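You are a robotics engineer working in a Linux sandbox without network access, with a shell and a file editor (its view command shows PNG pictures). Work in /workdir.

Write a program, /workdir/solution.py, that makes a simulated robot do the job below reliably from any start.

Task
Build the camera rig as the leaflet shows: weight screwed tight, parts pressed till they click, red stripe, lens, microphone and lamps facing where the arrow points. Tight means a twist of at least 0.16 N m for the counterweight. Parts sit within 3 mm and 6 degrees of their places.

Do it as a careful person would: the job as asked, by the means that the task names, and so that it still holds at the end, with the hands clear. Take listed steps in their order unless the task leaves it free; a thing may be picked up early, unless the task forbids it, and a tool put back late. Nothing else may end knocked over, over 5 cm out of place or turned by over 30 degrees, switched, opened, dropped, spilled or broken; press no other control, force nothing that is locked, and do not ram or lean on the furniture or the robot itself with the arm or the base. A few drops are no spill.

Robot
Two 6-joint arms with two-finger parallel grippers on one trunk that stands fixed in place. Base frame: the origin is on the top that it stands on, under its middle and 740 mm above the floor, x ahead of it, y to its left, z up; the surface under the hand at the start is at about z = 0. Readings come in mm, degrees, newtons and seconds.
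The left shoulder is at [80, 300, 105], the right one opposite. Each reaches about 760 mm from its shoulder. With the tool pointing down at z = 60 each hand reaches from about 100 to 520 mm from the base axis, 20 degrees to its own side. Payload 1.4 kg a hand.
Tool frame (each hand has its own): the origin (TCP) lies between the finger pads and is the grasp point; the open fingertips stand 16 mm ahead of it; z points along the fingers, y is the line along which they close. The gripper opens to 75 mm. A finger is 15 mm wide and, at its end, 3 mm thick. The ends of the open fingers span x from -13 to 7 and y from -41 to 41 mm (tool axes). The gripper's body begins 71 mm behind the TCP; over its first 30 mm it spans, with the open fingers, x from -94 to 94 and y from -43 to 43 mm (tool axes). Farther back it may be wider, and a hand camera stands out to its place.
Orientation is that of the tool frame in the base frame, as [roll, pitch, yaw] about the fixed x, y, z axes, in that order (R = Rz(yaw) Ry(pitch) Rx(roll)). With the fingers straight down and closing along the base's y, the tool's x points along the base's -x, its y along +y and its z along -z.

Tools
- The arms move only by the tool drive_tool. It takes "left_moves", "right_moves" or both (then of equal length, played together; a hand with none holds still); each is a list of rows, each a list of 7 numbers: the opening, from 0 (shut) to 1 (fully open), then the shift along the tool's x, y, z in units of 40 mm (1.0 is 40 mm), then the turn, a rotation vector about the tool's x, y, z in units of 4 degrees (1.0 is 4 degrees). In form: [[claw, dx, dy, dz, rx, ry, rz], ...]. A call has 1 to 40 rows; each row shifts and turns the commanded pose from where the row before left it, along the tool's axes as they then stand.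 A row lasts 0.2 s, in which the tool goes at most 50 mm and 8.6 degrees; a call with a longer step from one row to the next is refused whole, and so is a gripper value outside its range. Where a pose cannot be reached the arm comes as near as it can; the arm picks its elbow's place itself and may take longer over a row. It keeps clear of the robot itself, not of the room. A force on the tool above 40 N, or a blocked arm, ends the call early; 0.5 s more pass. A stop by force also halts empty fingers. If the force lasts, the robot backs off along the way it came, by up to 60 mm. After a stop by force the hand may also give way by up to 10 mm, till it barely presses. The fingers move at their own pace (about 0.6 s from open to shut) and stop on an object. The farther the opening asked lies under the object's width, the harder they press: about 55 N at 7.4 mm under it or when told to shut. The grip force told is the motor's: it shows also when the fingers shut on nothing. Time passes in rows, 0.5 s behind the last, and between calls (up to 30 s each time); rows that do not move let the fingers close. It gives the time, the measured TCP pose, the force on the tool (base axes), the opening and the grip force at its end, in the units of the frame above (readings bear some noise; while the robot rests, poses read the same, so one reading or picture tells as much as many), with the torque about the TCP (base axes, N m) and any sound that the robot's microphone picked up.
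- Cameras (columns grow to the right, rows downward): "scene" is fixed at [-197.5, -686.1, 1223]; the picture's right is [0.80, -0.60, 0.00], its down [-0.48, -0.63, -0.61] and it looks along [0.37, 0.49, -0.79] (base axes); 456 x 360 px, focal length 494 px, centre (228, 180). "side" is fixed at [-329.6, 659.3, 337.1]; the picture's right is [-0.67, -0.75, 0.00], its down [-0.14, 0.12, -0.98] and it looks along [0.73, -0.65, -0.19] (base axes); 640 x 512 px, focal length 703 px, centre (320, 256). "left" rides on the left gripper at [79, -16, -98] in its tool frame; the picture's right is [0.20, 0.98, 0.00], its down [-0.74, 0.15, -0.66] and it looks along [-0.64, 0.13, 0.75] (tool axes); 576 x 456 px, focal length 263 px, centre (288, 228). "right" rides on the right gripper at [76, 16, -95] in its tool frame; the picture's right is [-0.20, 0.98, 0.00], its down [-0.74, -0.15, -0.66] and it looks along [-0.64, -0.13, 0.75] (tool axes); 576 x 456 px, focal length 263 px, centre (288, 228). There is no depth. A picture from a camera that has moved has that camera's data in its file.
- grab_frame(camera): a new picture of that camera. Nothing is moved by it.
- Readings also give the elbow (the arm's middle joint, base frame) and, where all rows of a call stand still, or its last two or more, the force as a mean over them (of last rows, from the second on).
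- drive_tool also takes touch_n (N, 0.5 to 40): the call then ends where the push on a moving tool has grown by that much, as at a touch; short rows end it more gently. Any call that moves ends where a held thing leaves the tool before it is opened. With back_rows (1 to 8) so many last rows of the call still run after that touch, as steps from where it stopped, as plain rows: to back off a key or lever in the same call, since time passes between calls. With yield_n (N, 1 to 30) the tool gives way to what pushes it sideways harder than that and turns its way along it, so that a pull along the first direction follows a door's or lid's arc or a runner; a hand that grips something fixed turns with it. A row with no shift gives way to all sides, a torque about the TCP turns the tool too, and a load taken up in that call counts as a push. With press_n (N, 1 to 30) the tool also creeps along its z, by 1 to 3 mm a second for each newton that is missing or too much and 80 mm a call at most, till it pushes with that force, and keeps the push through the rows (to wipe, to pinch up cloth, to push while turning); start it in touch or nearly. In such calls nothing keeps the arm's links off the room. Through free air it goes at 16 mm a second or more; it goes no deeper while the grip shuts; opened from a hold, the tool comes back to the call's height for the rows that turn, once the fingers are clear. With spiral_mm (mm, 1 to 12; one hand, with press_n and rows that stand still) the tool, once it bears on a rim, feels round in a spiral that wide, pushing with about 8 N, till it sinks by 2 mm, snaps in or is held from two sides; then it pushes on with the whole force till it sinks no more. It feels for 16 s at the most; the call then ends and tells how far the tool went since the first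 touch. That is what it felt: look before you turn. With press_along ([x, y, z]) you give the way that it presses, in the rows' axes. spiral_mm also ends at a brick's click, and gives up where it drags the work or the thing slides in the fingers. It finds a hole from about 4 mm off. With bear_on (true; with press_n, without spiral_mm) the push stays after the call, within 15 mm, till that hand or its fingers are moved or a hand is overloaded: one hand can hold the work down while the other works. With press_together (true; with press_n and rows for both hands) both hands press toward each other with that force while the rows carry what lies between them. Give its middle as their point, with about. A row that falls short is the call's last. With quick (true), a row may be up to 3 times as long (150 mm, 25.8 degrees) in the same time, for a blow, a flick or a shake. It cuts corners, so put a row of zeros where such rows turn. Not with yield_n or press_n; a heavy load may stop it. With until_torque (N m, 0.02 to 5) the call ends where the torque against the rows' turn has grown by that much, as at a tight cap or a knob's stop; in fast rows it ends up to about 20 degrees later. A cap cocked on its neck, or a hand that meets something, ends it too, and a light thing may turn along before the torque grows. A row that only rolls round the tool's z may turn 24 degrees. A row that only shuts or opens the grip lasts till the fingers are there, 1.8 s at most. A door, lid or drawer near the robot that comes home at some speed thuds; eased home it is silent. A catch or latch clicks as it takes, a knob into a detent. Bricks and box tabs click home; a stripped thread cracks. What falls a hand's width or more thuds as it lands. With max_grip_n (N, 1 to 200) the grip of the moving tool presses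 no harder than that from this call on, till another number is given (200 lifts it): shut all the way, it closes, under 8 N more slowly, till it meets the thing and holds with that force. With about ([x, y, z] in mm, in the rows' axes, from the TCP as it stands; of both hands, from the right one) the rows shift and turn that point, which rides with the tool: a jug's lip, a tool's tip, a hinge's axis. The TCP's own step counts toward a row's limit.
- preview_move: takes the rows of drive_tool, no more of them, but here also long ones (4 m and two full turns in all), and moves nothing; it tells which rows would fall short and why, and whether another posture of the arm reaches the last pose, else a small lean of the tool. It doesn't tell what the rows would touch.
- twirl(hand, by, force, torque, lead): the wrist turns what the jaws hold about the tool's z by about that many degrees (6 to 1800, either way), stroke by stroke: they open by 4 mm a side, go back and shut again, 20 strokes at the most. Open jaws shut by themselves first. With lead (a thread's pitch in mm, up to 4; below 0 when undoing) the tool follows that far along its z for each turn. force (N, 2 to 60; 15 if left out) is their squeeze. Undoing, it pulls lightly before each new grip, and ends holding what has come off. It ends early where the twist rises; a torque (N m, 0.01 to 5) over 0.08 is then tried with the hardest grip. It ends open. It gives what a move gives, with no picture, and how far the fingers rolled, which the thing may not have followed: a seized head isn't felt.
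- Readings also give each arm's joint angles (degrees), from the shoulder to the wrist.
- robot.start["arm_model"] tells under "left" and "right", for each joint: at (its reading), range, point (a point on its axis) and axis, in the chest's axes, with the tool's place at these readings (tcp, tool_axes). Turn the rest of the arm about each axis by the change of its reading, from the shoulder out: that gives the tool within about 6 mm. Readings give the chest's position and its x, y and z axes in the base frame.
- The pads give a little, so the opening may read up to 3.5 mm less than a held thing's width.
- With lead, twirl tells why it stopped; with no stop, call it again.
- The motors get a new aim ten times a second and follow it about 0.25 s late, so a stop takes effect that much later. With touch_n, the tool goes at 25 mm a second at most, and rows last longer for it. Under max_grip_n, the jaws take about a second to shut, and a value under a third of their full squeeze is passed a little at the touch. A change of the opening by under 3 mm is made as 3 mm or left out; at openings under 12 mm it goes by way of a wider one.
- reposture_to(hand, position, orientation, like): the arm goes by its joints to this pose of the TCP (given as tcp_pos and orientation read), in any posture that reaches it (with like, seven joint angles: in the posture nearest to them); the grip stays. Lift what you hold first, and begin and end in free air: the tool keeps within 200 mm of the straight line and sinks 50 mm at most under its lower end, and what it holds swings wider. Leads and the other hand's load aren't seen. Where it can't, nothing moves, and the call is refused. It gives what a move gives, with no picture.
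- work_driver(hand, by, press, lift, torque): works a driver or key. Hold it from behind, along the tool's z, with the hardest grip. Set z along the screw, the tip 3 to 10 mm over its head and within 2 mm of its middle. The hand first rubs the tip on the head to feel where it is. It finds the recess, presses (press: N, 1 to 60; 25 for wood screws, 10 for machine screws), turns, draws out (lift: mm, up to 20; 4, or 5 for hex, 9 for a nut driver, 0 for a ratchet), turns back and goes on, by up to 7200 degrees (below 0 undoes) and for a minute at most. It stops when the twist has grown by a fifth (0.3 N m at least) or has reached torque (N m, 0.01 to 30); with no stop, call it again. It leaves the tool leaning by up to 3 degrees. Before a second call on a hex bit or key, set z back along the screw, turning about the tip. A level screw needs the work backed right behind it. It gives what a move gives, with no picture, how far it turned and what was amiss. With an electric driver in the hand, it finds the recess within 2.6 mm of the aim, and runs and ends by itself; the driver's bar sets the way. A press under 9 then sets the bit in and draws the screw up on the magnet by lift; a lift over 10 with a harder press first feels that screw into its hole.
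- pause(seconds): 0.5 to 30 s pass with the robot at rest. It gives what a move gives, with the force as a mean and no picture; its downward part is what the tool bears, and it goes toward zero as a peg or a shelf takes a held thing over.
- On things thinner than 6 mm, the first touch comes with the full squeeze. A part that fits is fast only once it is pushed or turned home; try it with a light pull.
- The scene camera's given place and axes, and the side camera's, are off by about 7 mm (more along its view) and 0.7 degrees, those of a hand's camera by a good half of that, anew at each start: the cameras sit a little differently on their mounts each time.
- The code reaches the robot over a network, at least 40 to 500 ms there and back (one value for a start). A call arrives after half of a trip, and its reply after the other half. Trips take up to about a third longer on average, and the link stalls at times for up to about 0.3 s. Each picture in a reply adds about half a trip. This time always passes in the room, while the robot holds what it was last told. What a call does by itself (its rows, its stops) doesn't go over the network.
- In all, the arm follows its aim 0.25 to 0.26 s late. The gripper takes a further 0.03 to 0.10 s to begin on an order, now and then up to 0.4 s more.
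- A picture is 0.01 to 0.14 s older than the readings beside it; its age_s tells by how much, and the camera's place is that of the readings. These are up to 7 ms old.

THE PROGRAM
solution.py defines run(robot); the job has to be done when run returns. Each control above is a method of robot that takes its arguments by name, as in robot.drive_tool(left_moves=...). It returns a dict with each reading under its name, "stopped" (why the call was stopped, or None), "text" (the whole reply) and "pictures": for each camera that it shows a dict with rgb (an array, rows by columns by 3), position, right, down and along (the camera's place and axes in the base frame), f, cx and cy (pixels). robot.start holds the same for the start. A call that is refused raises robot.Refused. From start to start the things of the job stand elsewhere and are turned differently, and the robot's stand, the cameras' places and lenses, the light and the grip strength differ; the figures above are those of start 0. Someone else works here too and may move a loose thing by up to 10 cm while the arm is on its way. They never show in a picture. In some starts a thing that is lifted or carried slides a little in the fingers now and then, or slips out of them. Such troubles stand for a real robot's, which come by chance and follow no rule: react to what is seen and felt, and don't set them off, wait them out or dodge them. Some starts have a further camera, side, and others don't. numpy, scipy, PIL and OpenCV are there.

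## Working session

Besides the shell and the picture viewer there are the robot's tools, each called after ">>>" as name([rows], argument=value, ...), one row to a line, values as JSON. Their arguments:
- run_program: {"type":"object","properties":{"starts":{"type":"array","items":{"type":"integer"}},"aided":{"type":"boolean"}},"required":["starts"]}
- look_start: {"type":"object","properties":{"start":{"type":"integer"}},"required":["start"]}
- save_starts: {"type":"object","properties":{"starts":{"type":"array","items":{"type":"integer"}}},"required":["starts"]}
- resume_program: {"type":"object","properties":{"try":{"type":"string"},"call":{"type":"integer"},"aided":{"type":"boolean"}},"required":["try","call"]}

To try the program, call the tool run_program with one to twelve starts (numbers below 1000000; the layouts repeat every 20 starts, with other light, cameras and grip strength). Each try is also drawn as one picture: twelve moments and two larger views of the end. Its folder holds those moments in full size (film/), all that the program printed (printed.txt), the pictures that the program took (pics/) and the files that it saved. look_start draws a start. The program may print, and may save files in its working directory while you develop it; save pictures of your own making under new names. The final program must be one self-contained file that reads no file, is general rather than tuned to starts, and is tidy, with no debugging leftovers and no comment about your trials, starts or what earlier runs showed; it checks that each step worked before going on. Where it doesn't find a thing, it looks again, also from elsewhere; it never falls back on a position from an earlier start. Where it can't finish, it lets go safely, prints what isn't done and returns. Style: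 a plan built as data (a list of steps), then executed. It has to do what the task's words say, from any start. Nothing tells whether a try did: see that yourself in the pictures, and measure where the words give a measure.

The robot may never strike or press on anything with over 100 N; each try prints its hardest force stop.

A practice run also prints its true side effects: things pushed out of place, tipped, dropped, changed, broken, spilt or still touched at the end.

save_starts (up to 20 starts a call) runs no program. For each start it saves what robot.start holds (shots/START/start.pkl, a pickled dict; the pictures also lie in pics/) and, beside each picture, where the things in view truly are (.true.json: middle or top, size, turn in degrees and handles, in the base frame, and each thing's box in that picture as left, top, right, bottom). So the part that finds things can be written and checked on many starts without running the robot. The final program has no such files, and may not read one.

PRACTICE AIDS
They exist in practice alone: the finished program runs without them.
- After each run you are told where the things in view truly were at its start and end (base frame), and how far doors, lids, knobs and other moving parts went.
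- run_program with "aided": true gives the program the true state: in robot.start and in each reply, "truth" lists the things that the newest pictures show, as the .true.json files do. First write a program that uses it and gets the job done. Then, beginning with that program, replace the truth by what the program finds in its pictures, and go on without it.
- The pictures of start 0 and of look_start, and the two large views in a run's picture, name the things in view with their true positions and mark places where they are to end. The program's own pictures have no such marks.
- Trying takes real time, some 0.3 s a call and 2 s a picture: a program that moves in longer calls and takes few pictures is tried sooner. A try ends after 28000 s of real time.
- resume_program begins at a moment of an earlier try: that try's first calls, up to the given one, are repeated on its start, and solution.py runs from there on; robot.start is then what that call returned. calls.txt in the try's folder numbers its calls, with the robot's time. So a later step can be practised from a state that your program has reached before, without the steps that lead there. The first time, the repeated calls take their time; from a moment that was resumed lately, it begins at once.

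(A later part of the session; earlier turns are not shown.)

```bash
cd /workdir && cat src/h_planning.py src/k_legs.py rec.py devlib.py build.sh tr.sh ed.py
```

```text
# ---------------------------------------------------------------- planning moves

HOME = np.array([0, -15, 81, 84, 0, 0], float)
BACK_OFF = 55.0
LIFT = 25.0
ENOUGH_ROOM = 25.0


class Failure(Exception):
    """A step that could not be done."""


class Room:
    """What one arm has to keep clear of, as rounded boxes, above the table."""

    def __init__(self, world, arm, without=(), alone=False):
        """alone is for plans that are carried out when the other arm is out of the way."""
        self.arm, self.boxes = arm, []
        for body in world.known():
            if body not in without and body.parent is not arm:
                place = body.place()
                for T, low, high, rounding in body.part.boxes:
                    self.add(place @ T, low, high, rounding)
        self.add(pose(), (-15, -15, 0), (15, 15, 85), 40)
        self.add(pose(100 * EZ, rot(EY, -22)), (-5, -5, 0), (5, 5, 700), 25)
        for other in world.arms:
            self.add(other.base, (-20, -25, -100), (30, 25, 10), 30)
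            if other is not arm and not alone:
                self.add(other.place(), (-80, -45, -190), (90, 45, 0), 25)
                for ball in other.link_balls(other.joints()):
                    self.add(pose(), ball[:3], ball[:3], ball[3] + 10)

    def add(self, T, low, high, rounding):
        middle, half = apply(T, np.add(low, high) / 2), np.subtract(high, low) / 2
        reach = np.abs(T[:3, :3]) @ half + rounding + ENOUGH_ROOM
        self.boxes.append([np.float32(v) for v in (middle, T[:3, :3], half, rounding, reach)])

    def clearance(self, balls, table=True):
        """The least distance from each set of balls to anything, up to ENOUGH_ROOM."""
        low, high = (balls[..., :3] - balls[..., 3:]).min(1), (balls[..., :3] + balls[..., 3:]).max(1)
        least = np.minimum(low[:, 2] if table else np.full(len(balls), np.inf), ENOUGH_ROOM)
        for middle, R, half, rounding, reach in self.boxes:
            near = np.flatnonzero(((low < middle + reach) & (high > middle - reach)).all(1) & (least > -5))
            if len(near):
                out = np.abs((balls[near, :, :3] - middle).reshape(-1, 3) @ R) - half
                deepest = np.minimum(np.maximum(np.maximum(out[:, 0], out[:, 1]), out[:, 2]), 0)
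                np.maximum(out, 0, out=out)
                distance = (np.sqrt(np.einsum('ij,ij->i', out, out)) + deepest).reshape(len(near), -1)
                least[near] = np.minimum(least[near], (distance - balls[near, :, 3]).min(1) - rounding)
        return least

    def arm_clearance(self, q, balls):
        """The clearance of the links and of these balls on the tool, at each of the joint angles q."""
        return np.minimum(self.clearance(self.arm.link_balls(q)), self.clearance(carried(self.arm.tool_at(q), balls)))

    def route(self, goal, balls):
        """Joint angles to go through, so that the arm and the balls on its tool stay clear."""
        arm, start = self.arm, self.arm.joints()
        ends = self.arm_clearance(np.array([start, goal]), balls)

        def raised(q, share):
            return q + share * (HOME - q) * [0, 1, 1, 1, 1, 0]

        def above(q, height):
            higher = arm.solve(shifted(arm.tool_at(q), height * EZ))
            return higher if arm.margin(higher) > 0 else raised(q, height / 200)

        def slack(corners):
            q = np.concatenate([joint_steps(arm, a, b, 14, 5) for a, b in zip(corners, corners[1:])])
            tips = arm.tool_at(np.r_[[start, goal], q])[:, :3, 3]
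            away = np.linalg.norm(tips[2:, None] - tips[:2], axis=2)
            needed = np.minimum((np.minimum(0.8 * ends, ends - 1) + 0.15 * away).min(1), ENOUGH_ROOM - 5)
            return (self.arm_clearance(q, balls) - needed).min()

        chance = np.random.default_rng(0)
        options = [[]] + [[raised((start + goal) / 2, share)] for share in (0.3, 0.6)]
        options += [[above(start, height), above(goal, height)] for height in (50, 100)]
        options += [[raised(start, share), raised(goal, share)] for share in (0.3, 0.6, 1)]
        options += [[above(start, 70), raised(start, share), raised(goal, share), above(goal, 70)] for share in (0.7, 1)]
        options += [[raised(q, chance.uniform(0, 1.2)) + chance.normal(0, [12, 8, 8, 12, 15, 25]) for q in (start, goal)]
                    for _ in range(150)]
        best, most = None, -10
        for vias in options:
            if all(arm.margin(q) > 0 for q in vias):
                room = slack([start, *vias, goal])
                if room > most:
                    best, most = [start, *vias, goal], room
                if room >= 0:
                    break
        if best is None:
            raise Failure(f'no clear way for the {arm.name} arm')
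        return best

    def ways_out(self, tools, balls, rises):
        """How an open hand best leaves the tool poses: two poses on its way, and the least room along it.

        It backs off along its fingers or, where rises allows it, goes straight up."""
        arm, poses, rooms = self.arm, [], []
        for way, allowed in ((-tools[:, :3, 2], True), (np.broadcast_to(EZ, (len(tools), 3)), rises)):
            stages = np.array([tools, tools])
            stages[..., :3, 3] += np.array([20, BACK_OFF])[:, None, None] * way
            stages = arm.eased(stages)
            q = arm.solve(stages)
            lean = np.degrees(np.arccos(np.minimum((stages[0, :, :3, 1] * tools[:, :3, 1]).sum(1), 1)))
            room = np.where((arm.margin(q).min(0) > 0) & (lean < 12) & allowed, ENOUGH_ROOM, -np.inf)
            if rooms:
                room[rooms[0] > 12] = -np.inf
            for stage, allowance in zip(q, (2, 6)):
                live = np.flatnonzero(room > 0)
                room[live] = np.minimum(room[live], self.arm_clearance(stage[live], balls) - allowance - lean[live] / 4)
            poses.append(stages)
            rooms.append(room)
        return np.where((rooms[0] >= rooms[1])[:, None, None], *poses), np.maximum(*rooms)

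    def grasp_costs(self, part, places, depth, wanted=True, skew=0):
        """For each place of a part and each grasp: the cost of taking it there, and in which of its like poses.

        depth is how far it has to go straight up. skew is a turn of the tool that the part is left to follow."""
        arm = self.arm
        tools = places[:, None, None] @ part.symmetries[:, None] @ (part.grasps @ pose(R=rot(EX, skew)))
        costs = np.full(tools.shape[:3], np.inf)
        possible = np.broadcast_to(wanted, costs.shape) & (tools[..., 2, 2] < 0.3)
        for grip in dict.fromkeys(part.grips):
            index = np.nonzero(possible & [grip is other for other in part.grips])
            q = arm.solve(np.array([tools[index], pose((depth + 1) * EZ) @ tools[index]]))
            margin, balls = arm.margin(q).min(0), arm.hand_balls(grip.opening(0))
            room = np.where(margin > 0, ENOUGH_ROOM, 0)
            room[room > 1] = self.arm_clearance(q[0, room > 1], balls)
            if (room > 1).any():
                index, margin, q, room = tuple(i[room > 1] for i in index), margin[room > 1], q[0, room > 1], room[room > 1]
                lifted = arm.solve(arm.eased(pose((depth + LIFT) * EZ) @ tools[index]))
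                room = np.min([room, self.ways_out(tools[index], balls, part.rises[index[2]])[1],
                               np.where(arm.margin(lifted) > 0, self.arm_clearance(lifted, balls) - 2, 0)], 0)
                strain = 6 / (margin + 3) + 6 / (np.abs(room) + 2) + 8 / (q[:, 2] + 1) + abs(skew) / 6
                costs[index] = np.where(room > 1, strain, np.inf)
        return costs.min(1), costs.argmin(1)


def joint_steps(arm, start, goal, mm, degrees):
    """Joint angles from start (left out) to goal, in steps of the tool no longer than given."""
    shares = np.linspace(0, 1, 25)
    tools = arm.tool_at(start + shares[:, None] * (goal - start))
    steps = np.array([gap(a, b) for a, b in zip(tools, tools[1:])]) / (mm, degrees)
    effort = np.r_[0, np.cumsum(steps.max(1) + 1e-6)]
    marks = np.linspace(0, effort[-1], int(np.ceil(effort[-1])) + 1)[1:]
    return start + np.interp(marks, effort, shares)[:, None] * (goal - start)


# ---------------------------------------------------------------- choosing grasps

REGRASP_COST = 5.0
SKEWS = (0, 9, -9)


class Target:
    """Poses that a body may be put at, how deep it goes in there, with which grasps, and what it costs to go on."""

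    def __init__(self, places, depth=0.0, wanted=True, onward=0.0):
        self.places, self.depth, self.wanted = np.array(places), depth, wanted
        self.onward = np.broadcast_to(onward, len(self.places))


class Leg:
    """One hand's share in moving a body: to a place, or into the other hand.

    The body is first renamed to its like pose. In that frame the tool takes it at 'take' and has it at 'hold'."""

    def __init__(self, cost=np.inf, arm=None, part=None, grasp=None, like=None, hold=None, skew=0, place=None):
        self.cost, self.arm, self.like, self.hold, self.place = cost, arm, like, hold, place
        self.last, self.next = False, None
        if part:
            self.grip, self.rises, self.take = part.grips[grasp], part.rises[grasp], hold @ pose(R=rot(EX, skew))


def cheapest(*legs):
    return min(legs, key=lambda leg: leg.cost)


class Mover:
    """Plans how a body gets to its seat, if need be by way of other places or of the other hand."""

    def __init__(self, world, body, depth=0.0, shunned=()):
        """depth is how deep the body now sits in something. shunned lists (arm, grip) that have failed."""
        self.world, self.body, self.part = world, body, body.part
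        self.rooms = [Room(world, arm, [body], alone=True) for arm in world.arms]
        if body.parent in world.arms:
            self.part = self.part.with_grasp(inv(body.T), body.parent.grip)
            self.takes = np.full((2, 1, len(self.part.grasps)), np.inf)
            self.likes, self.skews = np.zeros((2,) + self.takes.shape, int)
            self.takes[world.arms.index(body.parent), 0, -1] = 0
        else:
            options = [self.costs(Target([body.place()], depth), skew) for skew in SKEWS[:1 if depth else None]]
            costs, likes = np.swapaxes(options, 0, 1)
            self.skews, self.takes = costs.argmin(0), costs.min(0) + self.part.costs
            self.likes = np.take_along_axis(likes, self.skews[None], 0)[0].astype(int)
        self.takes += [[[1.5 * shunned.count((arm, grip)) for grip in self.part.grips]] for arm in world.arms]

    def costs(self, target, skew=0, wanted=(True, True)):
        """Costs and like poses, each by arm, place and grasp."""
        found = [room.grasp_costs(self.part, target.places, target.depth, want & target.wanted, skew)
                 for room, want in zip(self.rooms, wanted)]
        return np.array([costs for costs, _ in found]), np.array([likes for _, likes in found])

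    def ends(self, target):
        """What it costs to get to the target with each arm and grasp."""
        return (self.costs(target)[0] + target.onward[:, None]).min(1, keepdims=True) + self.part.costs

    def taking(self, cost, a, g, like=0, place=None):
        first, second = self.part.symmetries[[self.likes[a, 0, g], like]]
        return Leg(cost, self.world.arms[a], self.part, g, first @ inv(second), second @ self.part.grasps[g],
                   SKEWS[self.skews[a, 0, g]], place)

    def leg(self, target):
        """The best leg to one of the target's places."""
        if not len(target.places):
            return Leg()
        puts, likes = self.costs(target, wanted=np.isfinite(self.takes[:, 0]))
        way = np.linalg.norm(target.places[:, :3, 3] - self.body.place()[:3, 3], axis=1)
        total = self.takes + puts + (target.onward + way / 400)[:, None]
        a, p, g = np.unravel_index(total.argmin(), total.shape)
        return self.taking(total[a, p, g], a, g, likes[a, p, g], target.places[p])

    def by_way_of(self, stops, target):
        """The best leg to one of the stops, from which a second one gets to the target."""
        ends, best = self.ends(target), Leg()
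        for batch in np.array_split(stops.places, 1 + len(stops.places) // 200):
            onward = (self.costs(Target(batch, stops.depth), wanted=np.isfinite(ends[:, 0]))[0] + ends).min((0, 2))
            onward += np.linalg.norm(batch[:, :3, 3] - target.places[0, :3, 3], axis=1) / 400 + 1
            good = np.isfinite(onward)
            best = cheapest(best, self.leg(Target(batch[good], stops.depth, onward=onward[good])))
            if best.cost < 1.5 * REGRASP_COST:
                break
        return best

    def hand_to_hand(self, target):
        """The best leg into the other hand, from which the body gets to the target with at most one more handover."""
        part, ends = self.part, self.ends(target)[:, 0]
        for _ in range(2):
            further, options = np.full(ends.shape, np.inf), []
            for a in (0, 1):
                for g in np.argsort(ends[1 - a])[:min(30, np.isfinite(ends[1 - a]).sum())]:
                    for hold in part.symmetries @ part.grasps[g]:
                        room = part.room_beside(hold, part.grips[g])
                        costs = np.where(room > 2, ends[1 - a, g] + 3 + 12 / np.abs(room), np.inf)
                        further[a] = np.minimum(further[a], costs + part.costs)
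                        costs += self.takes[a, 0]
                        options += [(costs[h], a, h, g, hold) for h in np.flatnonzero(np.isfinite(costs))]
            for cost, a, h, g, hold in sorted(options, key=lambda option: option[0])[:25]:
                leg = self.taking(cost, a, h)
                leg.next = Leg(0, self.world.arms[1 - a], part, g, np.eye(4), hold)
                if self.meeting(leg) is not None:
                    return leg
            ends = further
        return Leg()

    def meeting(self, leg):
        """A pose of the body in the air at which it can pass from the leg's hand to the next; or None."""
        chance, count = np.random.default_rng(0), 30000
        places = np.tile(np.eye(4), (count, 1, 1))
        places[:, :3, :3] = Rotation.from_quat(chance.normal(size=(count, 4))).as_matrix()
        places[:, :3, 3] = chance.uniform((130, -150, 100), (450, 150, 420), (count, 3))
        costs, balls = places[:, 2, 3] / 300, []
        for side in (leg, leg.next):
            for back in (0, BACK_OFF):
                margin = side.arm.margin(side.arm.solve(places @ side.hold @ pose(-back * EZ)))
                places, costs = places[margin > 5], (costs + 5 / np.maximum(margin, 5))[margin > 5]
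        if not len(places):
            return None
        for side in (leg, leg.next):
            room, arm = self.rooms[self.world.arms.index(side.arm)], side.arm
            q = arm.solve(np.array([places @ side.hold @ pose(-back * EZ) for back in (0, BACK_OFF)]))
            for stage in q:
                clear = room.arm_clearance(stage, np.r_[arm.hand_balls(40), carried(inv(side.hold), self.part.balls)])
                costs += np.where(clear > 8, 20 / np.abs(clear), np.inf)
            balls.append(np.concatenate([arm.link_balls(q[0]), carried(arm.tool_at(q[0]), WRIST_BALLS)], 1))
        costs[apart(*balls) < 20] = np.inf
        return places[costs.argmin()] if np.isfinite(costs).any() else None

    def free_places(self, R, site):
        """Poses in random order at which the body, turned by R, lies flat and clear of the rest and of the site."""
        board = next(body for body in self.world.bodies if body.name == 'board')
        chance, count = np.random.default_rng(0), 3000
        places = stepped(np.c_[chance.uniform((140, -480), (520, 480), (count, 2)), np.zeros((count, 3)),
                               chance.uniform(-np.pi, np.pi, count)])
        lying = pose(R=R)
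        lying[2, 3] = -apply(lying, self.part.balls[:, :3])[:, 2].min()
        places = places @ lying
        points = apply(inv(board.place()), carried(places, self.part.balls)[..., :3])
        beyond = (np.abs(points[..., :2]) - board.shape.high[:2]).max(2)
        on_board = beyond.max(1) < -6
        places[on_board, 2, 3] += BOARD_TOP
        places = places[on_board | (beyond.min(1) > 8)]
        room = Room(self.world, self.world.arms[0], [self.body, board], alone=True)
        room.add(*site, 15)
        return places[room.clearance(carried(places, self.part.balls), table=False) > 15][:1000]

    def towards(self, seat, site, slots=None):
        """The next leg towards a seat. A body that only stands in slots may also pass from hand to hand."""
        best = self.leg(seat)
        best.last = True
        if best.cost < REGRASP_COST + 1:
            return best
        stops = slots or Target(self.free_places(np.eye(3), site))
        best = cheapest(best, self.by_way_of(stops, seat))
        if np.isinf(best.cost) and slots:
            best = self.hand_to_hand(seat)
        elif np.isinf(best.cost) and angle_between(self.body.place()[:3, 2], EZ) > 5:
            nearness = np.linalg.norm(stops.places[:, :3, 3] - seat.places[0, :3, 3], axis=1) / 100
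            near = np.argsort(nearness)[:300]
            upright = Target(stops.places[near], onward=nearness[near])
            side = max(SIDES_DOWN, key=lambda R: R[2] @ self.body.place()[2, :3])
            best = cheapest(self.leg(upright), self.by_way_of(Target(self.free_places(side, site)), upright))
        return best

class Recorder:
    def __init__(s,robot,start=None,count=0):
        s.r=robot; s.start=start or robot.start; s.Refused=robot.Refused; s.log=[('start',{},s.start)]; s.count=count; s.truth={}
    def __getattr__(s,name):
        def f(**k):
            s.count+=1
            r=getattr(s.r,name)(**k); s.log.append((name,k,r))
            if TRACE: trace(s,name,k,r)
            return r
        return f
    def save(s): pickle.dump(s.log,open('log.pkl','wb'))
TRACE=True; LINES=[]; CHECKS=[]
def note(*a): LINES.append(' '.join(str(x) for x in a))
def say(*a): note(*a); print(*a)
USUAL=('clock','left_','right_','left joints','right joints','chest ','truth')
def extra(r): return ' | '.join(l for l in r['text'].split('\n') if l.strip() and not l.startswith(USUAL))[:300]
WATCH=[]
def watch(r,h):
    out=''
    for n in WATCH:
        c=[t for t in r.get('truth') or [] if NAMES.get(t['name'])==n]
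        if c:
            t=min(c,key=lambda t:norm(np.subtract(t['centre'],r[h+'_tcp_pos']))); out+=' {%s %d %d %d y%d t%d}'%(n[:4],*t['centre'],t['yaw'],t['tilt'])
    return out
def trace(s,name,k,r):
    if name=='grab_frame': return
    h=k.get('hand') or ('left' if 'left_moves' in k else 'right'); o={a:b for a,b in k.items() if 'moves' not in a and a not in('hand','press_along')}
    note('  #%d'%s.count,name[:5],h[0],len(k.get(h+'_moves',[])),o or '',r[h+'_tcp_pos'],'F',r.get(h+'_mean force',r[h+'_contact_force']),'o',r[h+'_opening'],*(['M',r[h+'_moment']] if o else []),extra(r).replace('; the commanded pose is now the measured one','').replace('stopped in row','STOP'),watch(r,h))
def snapshot(job):
    w=job.world; key={id(p):k for k,p in job.parts.items()}
    return dict(start=w.robot.start,count=w.robot.count,cov=w.cov.copy(),arms=[{k:(v.copy() if hasattr(v,'copy') else v) for k,v in a.__dict__.items() if k!='grip'} for a in w.arms],
        bodies=[(b.name,key[id(b.part)],b.T,None if b.parent is None else w.members.index(b.parent)) for b in w.bodies],fitted={k:w.bodies.index(b) for k,b in job.fitted.items()})
def restore(job,d):
    w=job.world
    for a,x in zip(w.arms,d['arms']): a.__dict__.update(x)
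    for n,k,T,p in d['bodies']: w.new_body(n,job.parts[k]).T=T
    for b,(n,k,T,p) in zip(w.bodies,d['bodies']): b.parent=None if p is None else w.members[p]
    w.cov=d['cov']; job.fitted={k:w.bodies[i] for k,i in d['fitted'].items()}; job.stand=[b for b in w.bodies if b.name=='stand'][0]
def instrument(job):
    w=job.world; fit=w.fit
    def traced(view,hinted=(),ignored=()):
        doubtful=[b for b in w.known() if b.parent in w.arms and b not in ignored]; before={b:b.T for b in doubtful}; shown=fit(view,hinted,ignored)
        if 'foot' in job.fitted and hasattr(job,'stand'):
            tr=getattr(w.robot,'log',[[0,0,{}]])[-1][2].get('truth') if isinstance(w.robot,Recorder) else None
            note('  #%d look'%w.robot.count,view.arm.name[0],' '.join('%s:%.0f/%.2f'%(b.name[:4],*v) for b,v in shown.items() if v[0]>8),*['| d%s %s'%(b.name[:4],dd(difference(before[b],b.T)).round(1).tolist()) for b in doubtful])
        return shown
    w.fit=traced
    check=job.eyes.check
    def traced_check(arms,bodies,**k):
        before={b:b.T for b in bodies}; d=snapshot(job); d.pop('start'); CHECKS.append((d,[w.arms.index(a) for a in arms],[w.bodies.index(b) for b in bodies]))
        try: return check(arms,bodies,**k)
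        finally:
            tr=w.robot.log[-1][2].get('truth') or []
            for b in bodies:
                c=[t for t in tr if NAMES.get(t['name'])==b.name]; t=min(c,key=lambda t:norm(b.middle()-t['centre'])) if c else None
                note('     CHECK',b.name,'moved',dd(difference(before[b],b.T)).round(1).tolist(),'est',np.r_[b.middle(),rpy(b.place())[3:]].round(1).tolist(),*(['true',t['centre'],'y',t['yaw'],'t',t['tilt']] if t else []))
    job.eyes.check=traced_check
    enter=job.enter
    def traced_enter(body,goal,depth):
        note('     ENTER from',dd(difference(goal(),body.place())).round(1).tolist()); h=enter(body,goal,depth); note('     ENTERED',dd(difference(goal(),body.place())).round(1).tolist()); return h
    job.enter=traced_enter
def dev_run(robot,body,checkpoint=None):
    import traceback
    d=pickle.load(open(checkpoint,'rb')) if checkpoint else None
    robot=Recorder(robot,*((d['start'],d['count']) if d else ())); job=Job(robot)
    if d: restore(job,d); job.hands.call('pause',seconds=0.5)
    instrument(job)
    def mark(name): pickle.dump(snapshot(job),open('ck_%s.pkl'%name,'wb')); say('CHECKPOINT',name,robot.count)
    try: body(job,mark)
    except Exception: say(traceback.format_exc()[-900:])
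    pickle.dump(CHECKS,open('checks.pkl','wb')); robot.save(); open('trace.txt','w').write('\n'.join(LINES)+'\n')

import pickle, time
from PIL import Image
np.set_printoptions(precision=2,suppress=True,linewidth=180)
NAMES={'rig foot':'foot','lamp filter':'filter','counterweight':'weight','column':'column','cross rail':'rail','camera':'camera','microphone':'microphone','video lamp':'lamp','filter stand':'stand','prep board':'board','camera rig leaflet':'leaflet','napkin tub':'tub','towel tub':'tub','laundry tub':'tub'}
def truth_pose(t,parts):
    part=parts[NAMES[t['name']]]; R=rot(EZ,t['yaw'])
    return pose(np.array(t['centre'])-R@part.shape.middle,R)
def draw(view,scene,s=2,creases=False,box=None,gamma=0.7,ks=None):
    a=(255*(view.rgb/255.)**gamma).astype(np.uint8); a[view.blind]=a[view.blind]*[1,.8,.8]
    a=cv2.resize(a,None,fx=s,fy=s,interpolation=cv2.INTER_CUBIC)
    for k in (range(len(scene)) if ks is None else ks):
        o=Outline(view,scene,k,creases,2000)
        for p,f in zip(o.pixels,o.faint):
            cv2.circle(a,tuple(np.round(((p+.5)*s-.5)*16).astype(int)),12 if s>1.5 else 6,(0,255,255) if f else (0,255,0),-1,cv2.LINE_AA,4)
    a=a[::-1,::-1]
    if box: a=a[int(box[1]*s):int(box[3]*s),int(box[0]*s):int(box[2]*s)]
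    return np.ascontiguousarray(a)
def tile(ims,out='/workdir/v/a.png',W=1800):
    x=y=hh=0; pos=[]
    for im in ims:
        if x+im.shape[1]>W: x=0;y+=hh;hh=0
        pos.append((x,y)); x+=im.shape[1]; hh=max(hh,im.shape[0])
    O=Image.new('RGB',(max(p[0]+im.shape[1] for p,im in zip(pos,ims)),y+hh))
    for im,p in zip(ims,pos): O.paste(Image.fromarray(im),p)
    O.save(out)
def overlay(world,view,s=1,**k):
    return draw(view,[(b.shape,inv(view.T)@b.place()) for b in world.known()],s,**k)
def rpy(T): return np.r_[T[:3,3],Rotation.from_matrix(T[:3,:3]).as_euler('xyz',degrees=True)].round(1)
def dd(d): return np.r_[d[:3],np.degrees(d[3:])].round(2)
class Replay:
    """Feeds recorded replies back, whatever the arguments."""
    class Refused(Exception): pass
        s.log=pickle.load(open(path if path.endswith('.pkl') else f'/workdir/runs/{path}/log.pkl','rb')); s.start=s.log[0][2]; s.i=1
    def __getattr__(s,name):
        def f(**k):
            n,_,r=s.log[s.i]; assert n==name,(s.i,n,name); s.i+=1; return r
        return f
    def truth(s):
        seen={}
        for _,_,r in s.log[:60]:
            for t in (r.get('truth') or []):
                if t['name'] in NAMES: seen[t['name']+str(t['centre'])]=t
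        return list(seen.values())
def survey_views(r,w,count=18):
    V=[]
    while len(V)<count:
        n,k,rep=r.log[r.i]
        if n=='grab_frame': V.append(w.snap(w.arms[k['camera']=='right']))
        else: w.read(getattr(r,n)())
    return V
def compare(w,TR):
    out=[]
    for b in w.bodies:
        if b.T is None:
            if b.name!='tub': out.append(b.name+':MISSING')
            continue
        c=[t for t in TR if NAMES[t['name']]==b.name]
        if not c: continue
        T=b.place(); m=apply(T,b.shape.middle if b.name!='leaflet' else (0,96.5,133))
        t=min(c,key=lambda t:norm(m-t['centre'])); per=360/len(b.part.symmetries)
        yaw=np.degrees(np.arctan2(T[1,0],T[0,0])); e=np.r_[m-t['centre'],(yaw-t['yaw']+per/2)%per-per/2,angle_between(T[:3,2],EZ)-t['tilt']]
        if b.name=='weight': e[3]=0
        bad=abs(e).max()>(3.5 if b.part.exact else 9)
        out.append(b.name[:4]+('!%s'%e.round(0).astype(int).tolist() if bad else ':%.1f'%abs(e).max()))
    return ' '.join(out)
cat src/*.py devlib.py rec.py $@ > solution.py
# compact trace: tr.sh RUN FROM TO
awk -v a=$2 -v b=$3 '{ if (match($0,/#[0-9]+/)) n=substr($0,RSTART+1,RLENGTH-1)+0; if (n>=a && n<=b) print }' runs/$1/trace.txt | sed -e 's/ drive / /; s/{foot [^}]*}//; s/, /,/g; s/  */ /g; s/ (left hand)//; s/ (right hand)//' | cut -c1-${4:-230}
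def sub(path, a, b, new):
    s=open(path).read(); i=s.index(a); j=s.index(b,i) if b else len(s)
    open(path,'w').write(s[:i]+new+s[j:])
def rep(path, old, new):
    s=open(path).read(); assert old in s,(path,old); open(path,'w').write(s.replace(old,new))
```

```bash
cd /workdir && cat src/b_shapes.py src/d_vision.py fake.py t23.py
```

```text
# ---------------------------------------------------------------- shapes

COLOURS = {
    'other': (170, 145, 110), 'white': (205, 200, 192), 'black': (45, 45, 45),
    'steel': (165, 162, 158), 'blue': (25, 60, 115), 'red': (175, 40, 32),
    'orange': (180, 112, 48), 'brown': (125, 85, 48), 'foam': (88, 88, 88),
    'panel': (150, 140, 118), 'mirror': (55, 55, 55), 'hand': (45, 45, 45),
    'plastic': (170, 168, 168), 'cloth': (100, 80, 80), 'print': (205, 200, 192),
}
STUFF = {name: i for i, name in enumerate(COLOURS)}
PALETTE = np.array(list(COLOURS.values()), np.float32)
TELLING = [STUFF[name] for name in ('black', 'white', 'blue', 'foam', 'orange', 'print', 'cloth')]
DIRECTIONS = np.array([(np.sqrt(1 - z * z) * np.cos(2.4 * k), np.sqrt(1 - z * z) * np.sin(2.4 * k), z)
                       for k, z in enumerate(np.linspace(-0.997, 0.997, 300))])


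class Solid:
    """A convex solid through rings of corners, swollen by a rounding radius."""

    def __init__(self, rings, stuff, rounding=0.0):
        self.corners = np.concatenate(rings).astype(float)
        self.stuff, self.rounding = STUFF[stuff], rounding
        n, m = len(rings[0]), len(rings)
        faces = [list(range(n)), list(range((m - 1) * n, m * n))]
        faces += [[k * n + i, k * n + (i + 1) % n, (k + 1) * n + (i + 1) % n, (k + 1) * n + i]
                  for k in range(m - 1) for i in range(n)]
        middle, planes, sides = self.corners.mean(0), [], {}
        for f, face in enumerate(faces):
            ring = self.corners[face]
            normal = unit(cross(ring, np.roll(ring, -1, 0)).sum(0))
            normal *= np.sign(normal @ (ring.mean(0) - middle))
            planes.append([*normal, (ring @ normal).max() + rounding])
            for a, b in zip(face, np.roll(face, -1)):
                sides.setdefault((min(a, b), max(a, b)), []).append(f)
        self.faces, self.planes = faces, np.array(planes)
        self.edges = np.array([[*ends, *pair] for ends, pair in sides.items()])

    def swollen(self, face, normal):
        """The corners of a face, moved out to the rounded surface."""
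        ring = self.corners[face]
        return ring + self.rounding * (normal + 0.7 * np.sign(np.round(ring - ring.mean(0), 6)))


def box(x, y, z, stuff, rounding=0.0):
    """A box between the given limits; a single number is a width about zero."""
    (x0, x1), (y0, y1), (z0, z1) = [
        np.add((-s / 2, s / 2) if np.isscalar(s) else s, (rounding, -rounding)) for s in (x, y, z)]
    return Solid([[(x0, y0, h), (x1, y0, h), (x1, y1, h), (x0, y1, h)] for h in (z0, z1)],
                 stuff, rounding)


def lathe(profile, stuff, at=(0, 0), axis='z', sides=24):
    """A round solid about z or y from (place along the axis, radius) pairs."""
    t = np.arange(sides) * 2 * np.pi / sides
    grow = 1 / np.cos(np.pi / sides) ** 0.67
    rings = [np.c_[at[0] + grow * r * np.cos(t), at[1] + grow * r * np.sin(t), np.full(sides, s)]
             for s, r in profile]
    return Solid([r[:, [0, 2, 1]] if axis == 'y' else r for r in rings], stuff)


def peg(x, y, z, width, depth, chamfer=1.5):
    """A steel peg between two heights: its sides mirror the dark ground, its cap is bright."""
    rings = [[(x + sx * (width / 2 - c), y + sy * (depth / 2 - c), z[1] - chamfer + c)
              for sx, sy in ((-1, -1), (1, -1), (1, 1), (-1, 1))] for c in (0, chamfer)]
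    return [box((x - width / 2, x + width / 2), (y - depth / 2, y + depth / 2),
                (z[0], z[1] - chamfer), 'mirror'), Solid(rings, 'steel')]


class Shape:
    """A rigid set of solids, with sample points along their edges."""

    def __init__(self, solids, spacing=3.0):
        self.solids = solids
        self.planes = np.concatenate([s.planes for s in solids])
        self.first = np.cumsum([0] + [len(s.planes) for s in solids[:-1]])
        self.stuff = np.array([s.stuff for s in solids])
        self.corners = np.concatenate([s.corners for s in solids])
        self.lows = np.array([s.corners.min(0) - s.rounding for s in solids])
        self.highs = np.array([s.corners.max(0) + s.rounding for s in solids])
        self.low, self.high = self.lows.min(0), self.highs.max(0)
        self.middle, self.radius = (self.low + self.high) / 2, norm(self.high - self.low) / 2
        rows, offset = [], 0
        for k, s in enumerate(solids):
            for a, b, f, g in s.edges:
                length = norm(s.corners[b] - s.corners[a])
                if length > 0.8:
                    count = max(1, int(length / spacing))
                    rows += [(a + offset, b + offset, (i + 0.5) / count, self.first[k] + f,
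                              self.first[k] + g, k, s.rounding, length / count) for i in range(count)]
            offset += len(s.corners)
        rows = np.array(rows)
        self.ends, self.share = rows[:, :2].astype(int), rows[:, 2:3]
        a, b = self.corners[self.ends.T]
        self.points, self.tangents = a + (b - a) * self.share, unit(b - a)
        self.left, self.right = self.planes[rows[:, 3:5].astype(int).T, :3]
        self.owner, self.rounding, self.length = rows[:, 5].astype(int), rows[:, 6], rows[:, 7]
        self.sharp = (self.left * self.right).sum(1) < 0.5
        self.rims = self.points + self.rounding[:, None] * unit(self.left + self.right)

    def entries(self, origin, rays):
        """How far along each ray it enters each solid (inf where it misses)."""
        slope = rays.astype(np.float32) @ self.planes[:, :3].T.astype(np.float32)
        slope[slope == 0] = 1e-9
        t = (self.planes[:, 3] - self.planes[:, :3] @ origin).astype(np.float32) / slope
        enter = np.maximum.reduceat(np.where(slope < 0, t, -np.inf), self.first, 1)
        leave = np.minimum.reduceat(np.where(slope > 0, t, np.inf), self.first, 1)
        return np.where((enter < leave) & (enter > 0), enter, np.inf)

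    def clearance(self, points):
        """A lower bound of each point's distance from the shape (negative inside)."""
        height = points @ self.planes[:, :3].T - self.planes[:, 3]
        beyond = np.maximum(self.lows - points[:, None], points[:, None] - self.highs).max(2)
        return np.maximum(np.maximum.reduceat(height, self.first, 1), beyond).min(1)


class Skin:
    """Even sample points on a shape's surface, with the area each shows to each direction.

    For each direction there is also a halo of points just outside the silhouette."""

    def __init__(self, shape, count=160):
        chance = np.random.default_rng(0)
        points, normals, stuff = [], [], []
        density = 15 * count / shape.radius ** 2 / 6
        for solid in shape.solids:
            for plane, face in zip(solid.planes, solid.faces):
                ring = solid.swollen(face, plane[:3])
                for a, b in zip(ring[1:], ring[2:]):
                    many = chance.poisson(density * norm(cross(a - ring[0], b - ring[0])) / 2)
                    points += list(chance.dirichlet((1, 1, 1), many) @ np.array([ring[0], a, b]))
                    normals += [plane[:3]] * many
                    stuff += [solid.stuff] * many
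        points, normals, stuff = np.array(points), np.array(normals), np.array(stuff)
        outer = shape.clearance(points + 0.1 * normals) > 0
        points, normals, stuff = points[outer], normals[outer], stuff[outer]
        features = np.c_[points, 0.2 * shape.radius * normals, 0.3 * shape.radius * stuff]
        features[stuff == STUFF['red'], :3] *= 2.5
        chosen, distance, nearest = [0], np.full(len(points), np.inf), np.zeros(len(points), int)
        for k in range(count):
            new = np.linalg.norm(features - features[chosen[-1]], axis=1)
            nearest[new < distance], distance = k, np.minimum(new, distance)
            chosen.append(distance.argmax())
        chosen, area = chosen[:-1], np.bincount(nearest, minlength=count) / density
        self.points = np.array([points[nearest == k].mean(0) for k in range(count)])
        self.normals, self.stuff = normals[chosen], stuff[chosen]
        self.areas = np.zeros((len(DIRECTIONS), count), np.float32)
        for row, direction in zip(self.areas, DIRECTIONS):
            eye = shape.middle + 1e4 * direction
            open_to_view = shape.entries(eye, points[chosen] - eye).min(1) > 1 - 1e-4
            row[:] = area * np.maximum(self.normals @ direction, 0) * open_to_view
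        self.halos = np.array([halo(shape, direction) for direction in DIRECTIONS], np.float32)
        self.main = np.bincount(self.stuff, self.areas.sum(0) * np.isin(self.stuff, TELLING)).argmax()


def halo(shape, direction, count=48):
    rim = np.flatnonzero((shape.left @ direction > 0) != (shape.right @ direction > 0))
    across = cross(shape.tangents[rim], direction)
    length = np.linalg.norm(across, axis=1) * shape.length[rim]
    across = unit(across * (across * (shape.left + shape.right)[rim]).sum(1)[:, None])
    offset = np.array([2, 4, 7])[np.arange(len(rim)) % 3] * np.sqrt(shape.radius / 50) + shape.rounding[rim]
    points, eye = shape.points[rim] + offset[:, None] * across, shape.middle + 1e4 * direction
    total = np.cumsum(length * np.isinf(shape.entries(eye, points - eye)).all(1))
    return points[np.searchsorted(total, (np.arange(count) + 0.5) / count * total[-1])]


# ---------------------------------------------------------------- edges in pictures


def ramp(value, zero, one):
    """Runs from -1 through 0 at zero to +1 at one."""
    return np.clip((value - zero) / (one - zero), -1, 1)


def likeness(image):
    """For each stuff and pixel, from -25 (unlike) up: how much the pixel speaks for that stuff."""
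    pixels = image[::4, ::4].reshape(-1, 3)
    pale = pixels[pixels[:, 2] >= np.percentile(pixels[:, 2], 88)]
    r, g, b = np.moveaxis(image / np.median(pale, 0).astype(np.float32), 2, 0)
    high, low = np.maximum(np.maximum(r, g), b), np.minimum(np.minimum(r, g), b)
    hue = (high - low) / (high + 0.1)
    grey = ramp(hue, 0.24, 0.16)
    dark = np.minimum(ramp(high, 0.47, 0.32), np.maximum(grey, ramp(high, 0.25, 0.15)))
    red = np.minimum(ramp((r - g) / (r + 0.1), 0.18, 0.33), ramp((g - b) / (r + 0.1), 0.16, 0.1))
    orange = np.minimum(ramp((r - b) / (r + 0.1), 0.4, 0.47), ramp((g - b) / (r + 0.1), 0.08, 0.14))
    white = np.minimum(ramp(high, 0.62, 0.75), ramp(hue, 0.17, 0.11))
    maps = {'white': white, 'black': dark, 'mirror': 0.3 * dark, 'red': 4 * cv2.dilate(np.maximum(red, -0.3), np.ones((3, 3))),
            'blue': ramp((b - r) / (b + 0.1), 0.15, 0.3), 'orange': orange, 'brown': orange,
            'foam': np.minimum(ramp(high, 0.62, 0.52), grey), 'panel': -0.15 - 0.45 * dark,
            'steel': 0.4 * grey - 0.2 * dark - 0.2, 'plastic': ramp(hue, 0.22, 0.15),
            'cloth': np.where((r > g) & (g > b), ramp(hue, 0.44, 0.52), ramp(hue, 0.14, 0.24)), 'print': np.where(high > 0.62, white, 0.3 * grey - 0.3)}
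    return np.array([25 * maps.get(name, 0 * r) for name in STUFF]).astype(np.int8)


class View:
    """A picture with the estimated pose of its camera."""

    def __init__(self, picture):
        self.rgb = np.asarray(picture['rgb'], np.uint8)
        self.image = cv2.GaussianBlur(self.rgb.astype(np.float32), (0, 0), 0.7)
        self.f = float(picture['f'])
        self.centre = np.array([picture['cx'], picture['cy']]) - 0.5
        axes = np.array([picture['right'], picture['down'], picture['along']], float).T
        self.T = pose(picture['position'], Rotation.from_matrix(axes).as_matrix())
        self.blind = np.zeros(self.rgb.shape[:2], bool)
        self.likeness = likeness(self.image)
        self.arm = self.reading = self.opening = self.robot = None

    def hide(self, pieces, balls, margin):
        """Marks as blind what convex pieces and balls cover, both given in the camera's frame."""
        h, w = self.blind.shape
        rays = unit(self.rays(np.mgrid[1.5:w:4, 1.5:h:4].T))
        along = rays @ balls[:, :3].T
        covered = (along > 0) & ((balls[:, :3] ** 2).sum(1) - along ** 2 < (balls[:, 3] + 6) ** 2)
        mask = cv2.resize(covered.any(2).astype(np.uint8), (w, h), interpolation=cv2.INTER_NEAREST)
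        for piece in pieces:
            cv2.fillConvexPoly(mask, cv2.convexHull(self.project(piece).round().astype(np.int32)), 1)
        self.blind = cv2.dilate(mask, cv2.getStructuringElement(cv2.MORPH_ELLIPSE, (2 * margin + 1,) * 2)) > 0

    def project(self, points):
        """Pixels of points given in the camera's frame."""
        return points[..., :2] / np.maximum(points[..., 2:], 1e-3) * self.f + self.centre

    def rays(self, pixels):
        return np.concatenate([(pixels - self.centre) / self.f, np.ones_like(pixels[..., :1])], -1)

    def sees(self, pixels, margin=3):
        h, w = self.blind.shape
        x, y = pixels[..., 0], pixels[..., 1]
        inside = (x > margin) & (x < w - 1 - margin) & (y > margin) & (y < h - 1 - margin)
        return inside & ~self.blind[np.clip(y, 0, h - 1).astype(int), np.clip(x, 0, w - 1).astype(int)]

    def sample(self, pixels, image=None):
        grid = pixels.astype(np.float32).reshape(len(pixels), -1, 2)
        values = cv2.remap(self.image if image is None else image, grid, None, cv2.INTER_LINEAR,
                           borderMode=cv2.BORDER_REPLICATE)
        return values.reshape(*pixels.shape[:-1], -1)


def cast(rays, scene, skip=None):
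    """Depth and stuff first met by each ray; scene lists (shape, pose in the camera's frame).

    skip is (index in scene, solid for each ray): the solid that this ray passes through."""
    depth, stuff = np.full(len(rays), np.inf), np.zeros(len(rays), int)
    directions = unit(rays)
    for k, (shape, T) in enumerate(scene):
        middle = apply(T, shape.middle)
        along = directions @ middle
        near = np.flatnonzero((middle @ middle - along ** 2 < shape.radius ** 2) & (along > -shape.radius))
        if not len(near):
            continue
        t = shape.entries(inv(T)[:3, 3], rays[near] @ T[:3, :3])
        if skip and skip[0] == k:
            own = np.flatnonzero(skip[1][near] >= 0)
            t[own, skip[1][near][own]] = np.inf
        first, t = t.argmin(1), t.min(1)
        closer = t < depth[near]
        depth[near[closer]], stuff[near[closer]] = t[closer], shape.stuff[first[closer]]
    return depth, stuff


class Outline:
    """The edge points of one shape that a view should show, with the stuff on both sides."""

    def __init__(self, view, scene, k, creases=False, most=400):
        shape, T = scene[k]
        sight = shape.points - inv(T)[:3, 3]
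        left, right = (shape.left * sight).sum(1) < 0, (shape.right * sight).sum(1) < 0
        rim = left != right
        index = np.flatnonzero(rim | (creases & left & right & shape.sharp))
        pixels = view.project(apply(T, shape.points[index]))
        index = index[view.sees(pixels) & (apply(T, shape.points[index])[:, 2] > 20)]
        stride = int(np.ceil(max(len(index), 1) / most))
        index = index[::stride]
        rim, outward = rim[index], unit(shape.left[index] + shape.right[index])
        across = unit(cross(shape.tangents[index], sight[index]))
        across *= np.where((across * outward).sum(1) < 0, -1, 1)[:, None]
        points = shape.points[index] + shape.rounding[index, None] * np.where(rim[:, None], across, outward)
        seen = apply(T, points)
        pixels = view.project(seen)
        normals = unit((across @ T[:3, :3].T)[:, :2])
        length = np.linalg.norm(view.project(seen + shape.tangents[index] @ T[:3, :3].T) - pixels, axis=1)
        n, own = len(index), shape.owner[index]
        rays = view.rays(np.concatenate([pixels, pixels - 1.2 * normals, pixels + 1.5 * normals]))
        depth, stuff = cast(rays, scene, (k, np.r_[own, np.full(n, -1), np.where(rim, own, -1)]))
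        depth, stuff = depth.reshape(3, n) - seen[:, 2], stuff.reshape(3, n)
        keep = (depth[0] > -0.7) & (depth[2] > -5) & view.sees(pixels)
        keep &= (stuff[1] == shape.stuff[own]) | (depth[1] > 5)
        self.index, self.points, self.pixels = index[keep], points[keep], pixels[keep]
        self.normals, self.inner, self.outer = normals[keep], shape.stuff[own][keep], stuff[2][keep]
        self.weight = np.minimum(length * shape.length[index] * stride / 3, 1.5)[keep]
        self.contrast = PALETTE[self.outer] - PALETTE[self.inner]
        self.faint = np.linalg.norm(self.contrast, axis=1) < 30
        self.weight *= np.where(self.faint, 0.25, 1)

    def match(self, view, reach):
        """Finds the likely edges within reach (pixels) along each point's normal."""
        steps = np.arange(-reach - 2, reach + 2.01, 0.5)
        line = self.pixels[:, None] + steps[None, :, None] * self.normals[:, None]
        along = self.normals[:, None, ::-1] * [1, -1]
        colours = sum(view.sample(line + s * along) for s in (-1, 0, 1)) / 3
        slope = colours[:, 2:] - colours[:, :-2]
        size = np.maximum(np.linalg.norm(self.contrast, axis=1), 30)[:, None]
        rise = (slope * self.contrast[:, None]).sum(2) / size
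        either = self.faint | (self.inner == STUFF['steel']) | (self.outer == STUFF['steel'])
        rise = np.where(self.faint[:, None], np.abs(slope.sum(2)) / 1.7, rise)
        full = np.where(either, 0.08, 0.13)[:, None] * size + 4
        tint = self.contrast - self.contrast.mean(1, keepdims=True)
        tinted = np.linalg.norm(tint, axis=1) > 0.6 * np.maximum(size[:, 0], 70)
        rise[tinted], full[tinted] = (slope * unit(tint)[:, None]).sum(2)[tinted], 7
        before, peak, after = rise[:, :-2], rise[:, 1:-1], rise[:, 2:]
        crest = (peak > before) & (peak >= after) & (peak > 0.25 * full + 1) & view.sees(line[:, 2:-2], 1)
        quality = np.where(crest, np.minimum(peak / full, 1) * (0.4 + 0.6 * peak / (rise.max(1)[:, None] + 1e-3)), 0)
        place = steps[2:-2] + 0.25 * (before - after) / np.minimum(before - 2 * peak + after, -1e-6)
        best = np.argsort(-quality, 1)[:, :4]
        self.quality = np.take_along_axis(quality, best, 1)
        self.offsets = np.where(self.quality > 0, np.take_along_axis(place, best, 1), 0)

    def slopes(self, view, T):
        """How far each point moves along its normal (pixels) for a step of the shape at pose T."""
        seen = apply(T, self.points)
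        z = seen[:, 2:]
        pull = np.c_[self.normals, -(self.normals * seen[:, :2] / z).sum(1)] * view.f / z @ T[:3, :3]
        return np.c_[pull, cross(self.points, pull)]

    def doubt(self, view, T, cov):
        """The outline's standard deviation in pixels, given that of the pose."""
        J = self.slopes(view, T)
        return float(np.sqrt(np.average(((J @ cov) * J).sum(1), weights=self.weight)))

    def residuals(self, view, T, blur):
        """Each point's distance from its edge (pixels), and how far that edge is believed."""
        moved = ((view.project(apply(T, self.points)) - self.pixels) * self.normals).sum(1)
        errors = self.offsets - moved[:, None]
        belief = self.quality / (1 + (errors / blur) ** 2 / 3) ** 3
        total = belief.sum(1)
        return (belief * errors).sum(1) / (total + 1e-9), np.minimum(total, 1)

    def evidence(self, view, T, blur, radius):
        """Information matrix and pull on the pose. However many edges, they only tell so much."""
        residual, belief = self.residuals(view, T, blur)
        J, weight = self.slopes(view, T), self.weight * belief / blur ** 2
        H, g = J.T @ (J * weight[:, None]), J.T @ (weight * residual)
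        floor = 0.3 * (blur / 0.7) ** 1.5 * max(1, norm(T[:3, 3]) / 300)
        damping = np.linalg.inv(np.eye(6) + H * np.repeat([floor, floor / radius], 3) ** 2)
        return damping @ H, damping @ g

    def support(self, view, T):
        """The length of outline that should show clearly, and the share of it that does."""
        weight = self.weight * np.where(self.faint, 0.1, 1)
        belief = self.residuals(view, T, 1.6)[1]
        return float(weight.sum()), float(weight @ np.minimum(2 * belief, 1) / weight.sum())
from truthworld import *
exec(open('/workdir/rec.py').read())
class FakeRobot:
    class Refused(Exception): pass
    def __init__(s,start): s.start=start; s.T={h:tool_reading(start,h) for h in('left','right')}; s.o={'left':75.,'right':75.}; s.job=None; s.clock=0; s.least={}
    def reply(s,**k):
        r=dict(stopped=None,text='',**k)
        for h,T in s.T.items():
            r.update({h+'_tcp_pos':T[:3,3].round(2).tolist(),h+'_orientation':Rotation.from_matrix(T[:3,:3]).as_euler('xyz',degrees=True).tolist(),h+'_opening':s.o[h],h+'_contact_force':[0,0,0],h+'_moment':[0,0,0]})
        return r
    def pause(s,seconds): return s.reply()
    def drive_tool(s,**k):
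        extra={}
        for a in s.job.world.arms:
            rows=k.get(a.name+'_moves',[]); assert len(rows)<=40
            for row in rows:
                assert norm(row[1:4])*40<=50 and norm(row[4:])*4<=8.6 and 0<=row[0]<=1,row
                T=nudged(s.T[a.name],np.r_[np.array(row[1:4])*40,np.radians(np.array(row[4:])*4)]); s.clock+=.2
                q=solve_joints(inv(a.given_base)@T)
                if np.minimum(q-JOINT_RANGES[:,0],JOINT_RANGES[:,1]-q).min()<-1:
                    r=s.reply(); r['text']='out of reach %s'%q.round(); say('   OUT OF REACH',a.name,q.round()); return r
                s.T[a.name]=T
            if rows:
                claw=rows[-1][0]*75; held=s.job.world.held_by(a)
                if claw>0: s.o[a.name]=claw
                elif not held and len(rows)==1 and not any(rows[0]) and s.o[a.name]>3: s.o[a.name]=a.grip.width-.4 if a.grip else 47.5
                elif not held and 'until_torque' not in k and s.o[a.name]>0 and max(map(norm,rows))>.2: s.o[a.name]=0.
                if len(rows)==4 and not any(rows[3][1:]) and any(rows[0][1:]): extra['heard']='snap'
        s.clock+=.7
        r=s.reply(**extra)
        if 'until_torque' in k:
            s.n=getattr(s,'n',0)+1
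            if s.n>6: r['stopped']='the torque grew by the amount asked'
        return r
    def grab_frame(s,camera):
        w=s.job.world; a=w.arms[camera=='right']; p=dict(s.start['pictures'][camera]); C=s.T[camera]@a.given_mount
        true=a.place(s.T[camera])@a.mount; img=np.zeros((456*2,576*2,3),np.uint8); img[:]=COLOURS['other']; polys=[]
        for b in w.known():
            T=inv(true)@b.place()
            for so in b.shape.solids:
                for pl,f in zip(so.planes,so.faces):
                    P=apply(T,so.swollen(f,pl[:3]))
                    if (T[:3,:3]@pl[:3])@P[0]>=0: continue
                    Q=[]
                    for u,v in zip(P,np.roll(P,-1,0)):
                        if u[2]>10: Q.append(u)
                        if (u[2]>10)!=(v[2]>10): Q.append(u+(v-u)*(10-u[2])/(v[2]-u[2]))
                    if len(Q)>2: Q=np.array(Q); polys.append(({'board':1e5,'foot':1e4*(so is b.shape.solids[0])}.get(b.name,0)+norm(P.mean(0)),Q,PALETTE[so.stuff]))
        for d,Q,c in sorted(polys,key=lambda x:-x[0]):
            cv2.fillConvexPoly(img,(((Q[:,:2]/Q[:,2:]*p['f']+[p['cx'],p['cy']])*2-.5)*16).round().astype(np.int32),c.tolist(),cv2.LINE_8,4)
        p.update(rgb=cv2.resize(img,(576,456),interpolation=cv2.INTER_AREA),position=C[:3,3],right=C[:3,0],down=C[:3,1],along=C[:3,2])
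        return dict(stopped=None,text='',pictures={camera:p})
def fake_job(k,P=None):
    f=FakeRobot(pickle.load(open(f'/workdir/shots/{k}/start.pkl','rb'))); job=Job(Recorder(f)); f.job=job; w=job.world
    for b in truth_world(k,job.parts).bodies: w.put(w.new_body(b.name,b.part),b.T,FLAT/3)
    w.cov[:72,:72]*=0.01
    job.fitted['foot']=[b for b in w.bodies if b.name=='foot'][0]; job.stand=next((b for b in w.bodies if b.name=='stand'),None)
    for a in w.arms: a.claw=0; job.hands.follow(a,[a.joints(),HOME,mirrored(a,PARKED)])
    instrument(job); return job,f
from fake import *
exec(open('x4.py').read())
job,f=fake_job(1); t=time.time()
try: body(job,lambda n:print(n,job.world.robot.count,round(f.clock),round(time.time()-t)))
finally: open('v/trace.txt','w').write('\n'.join(LINES))
```

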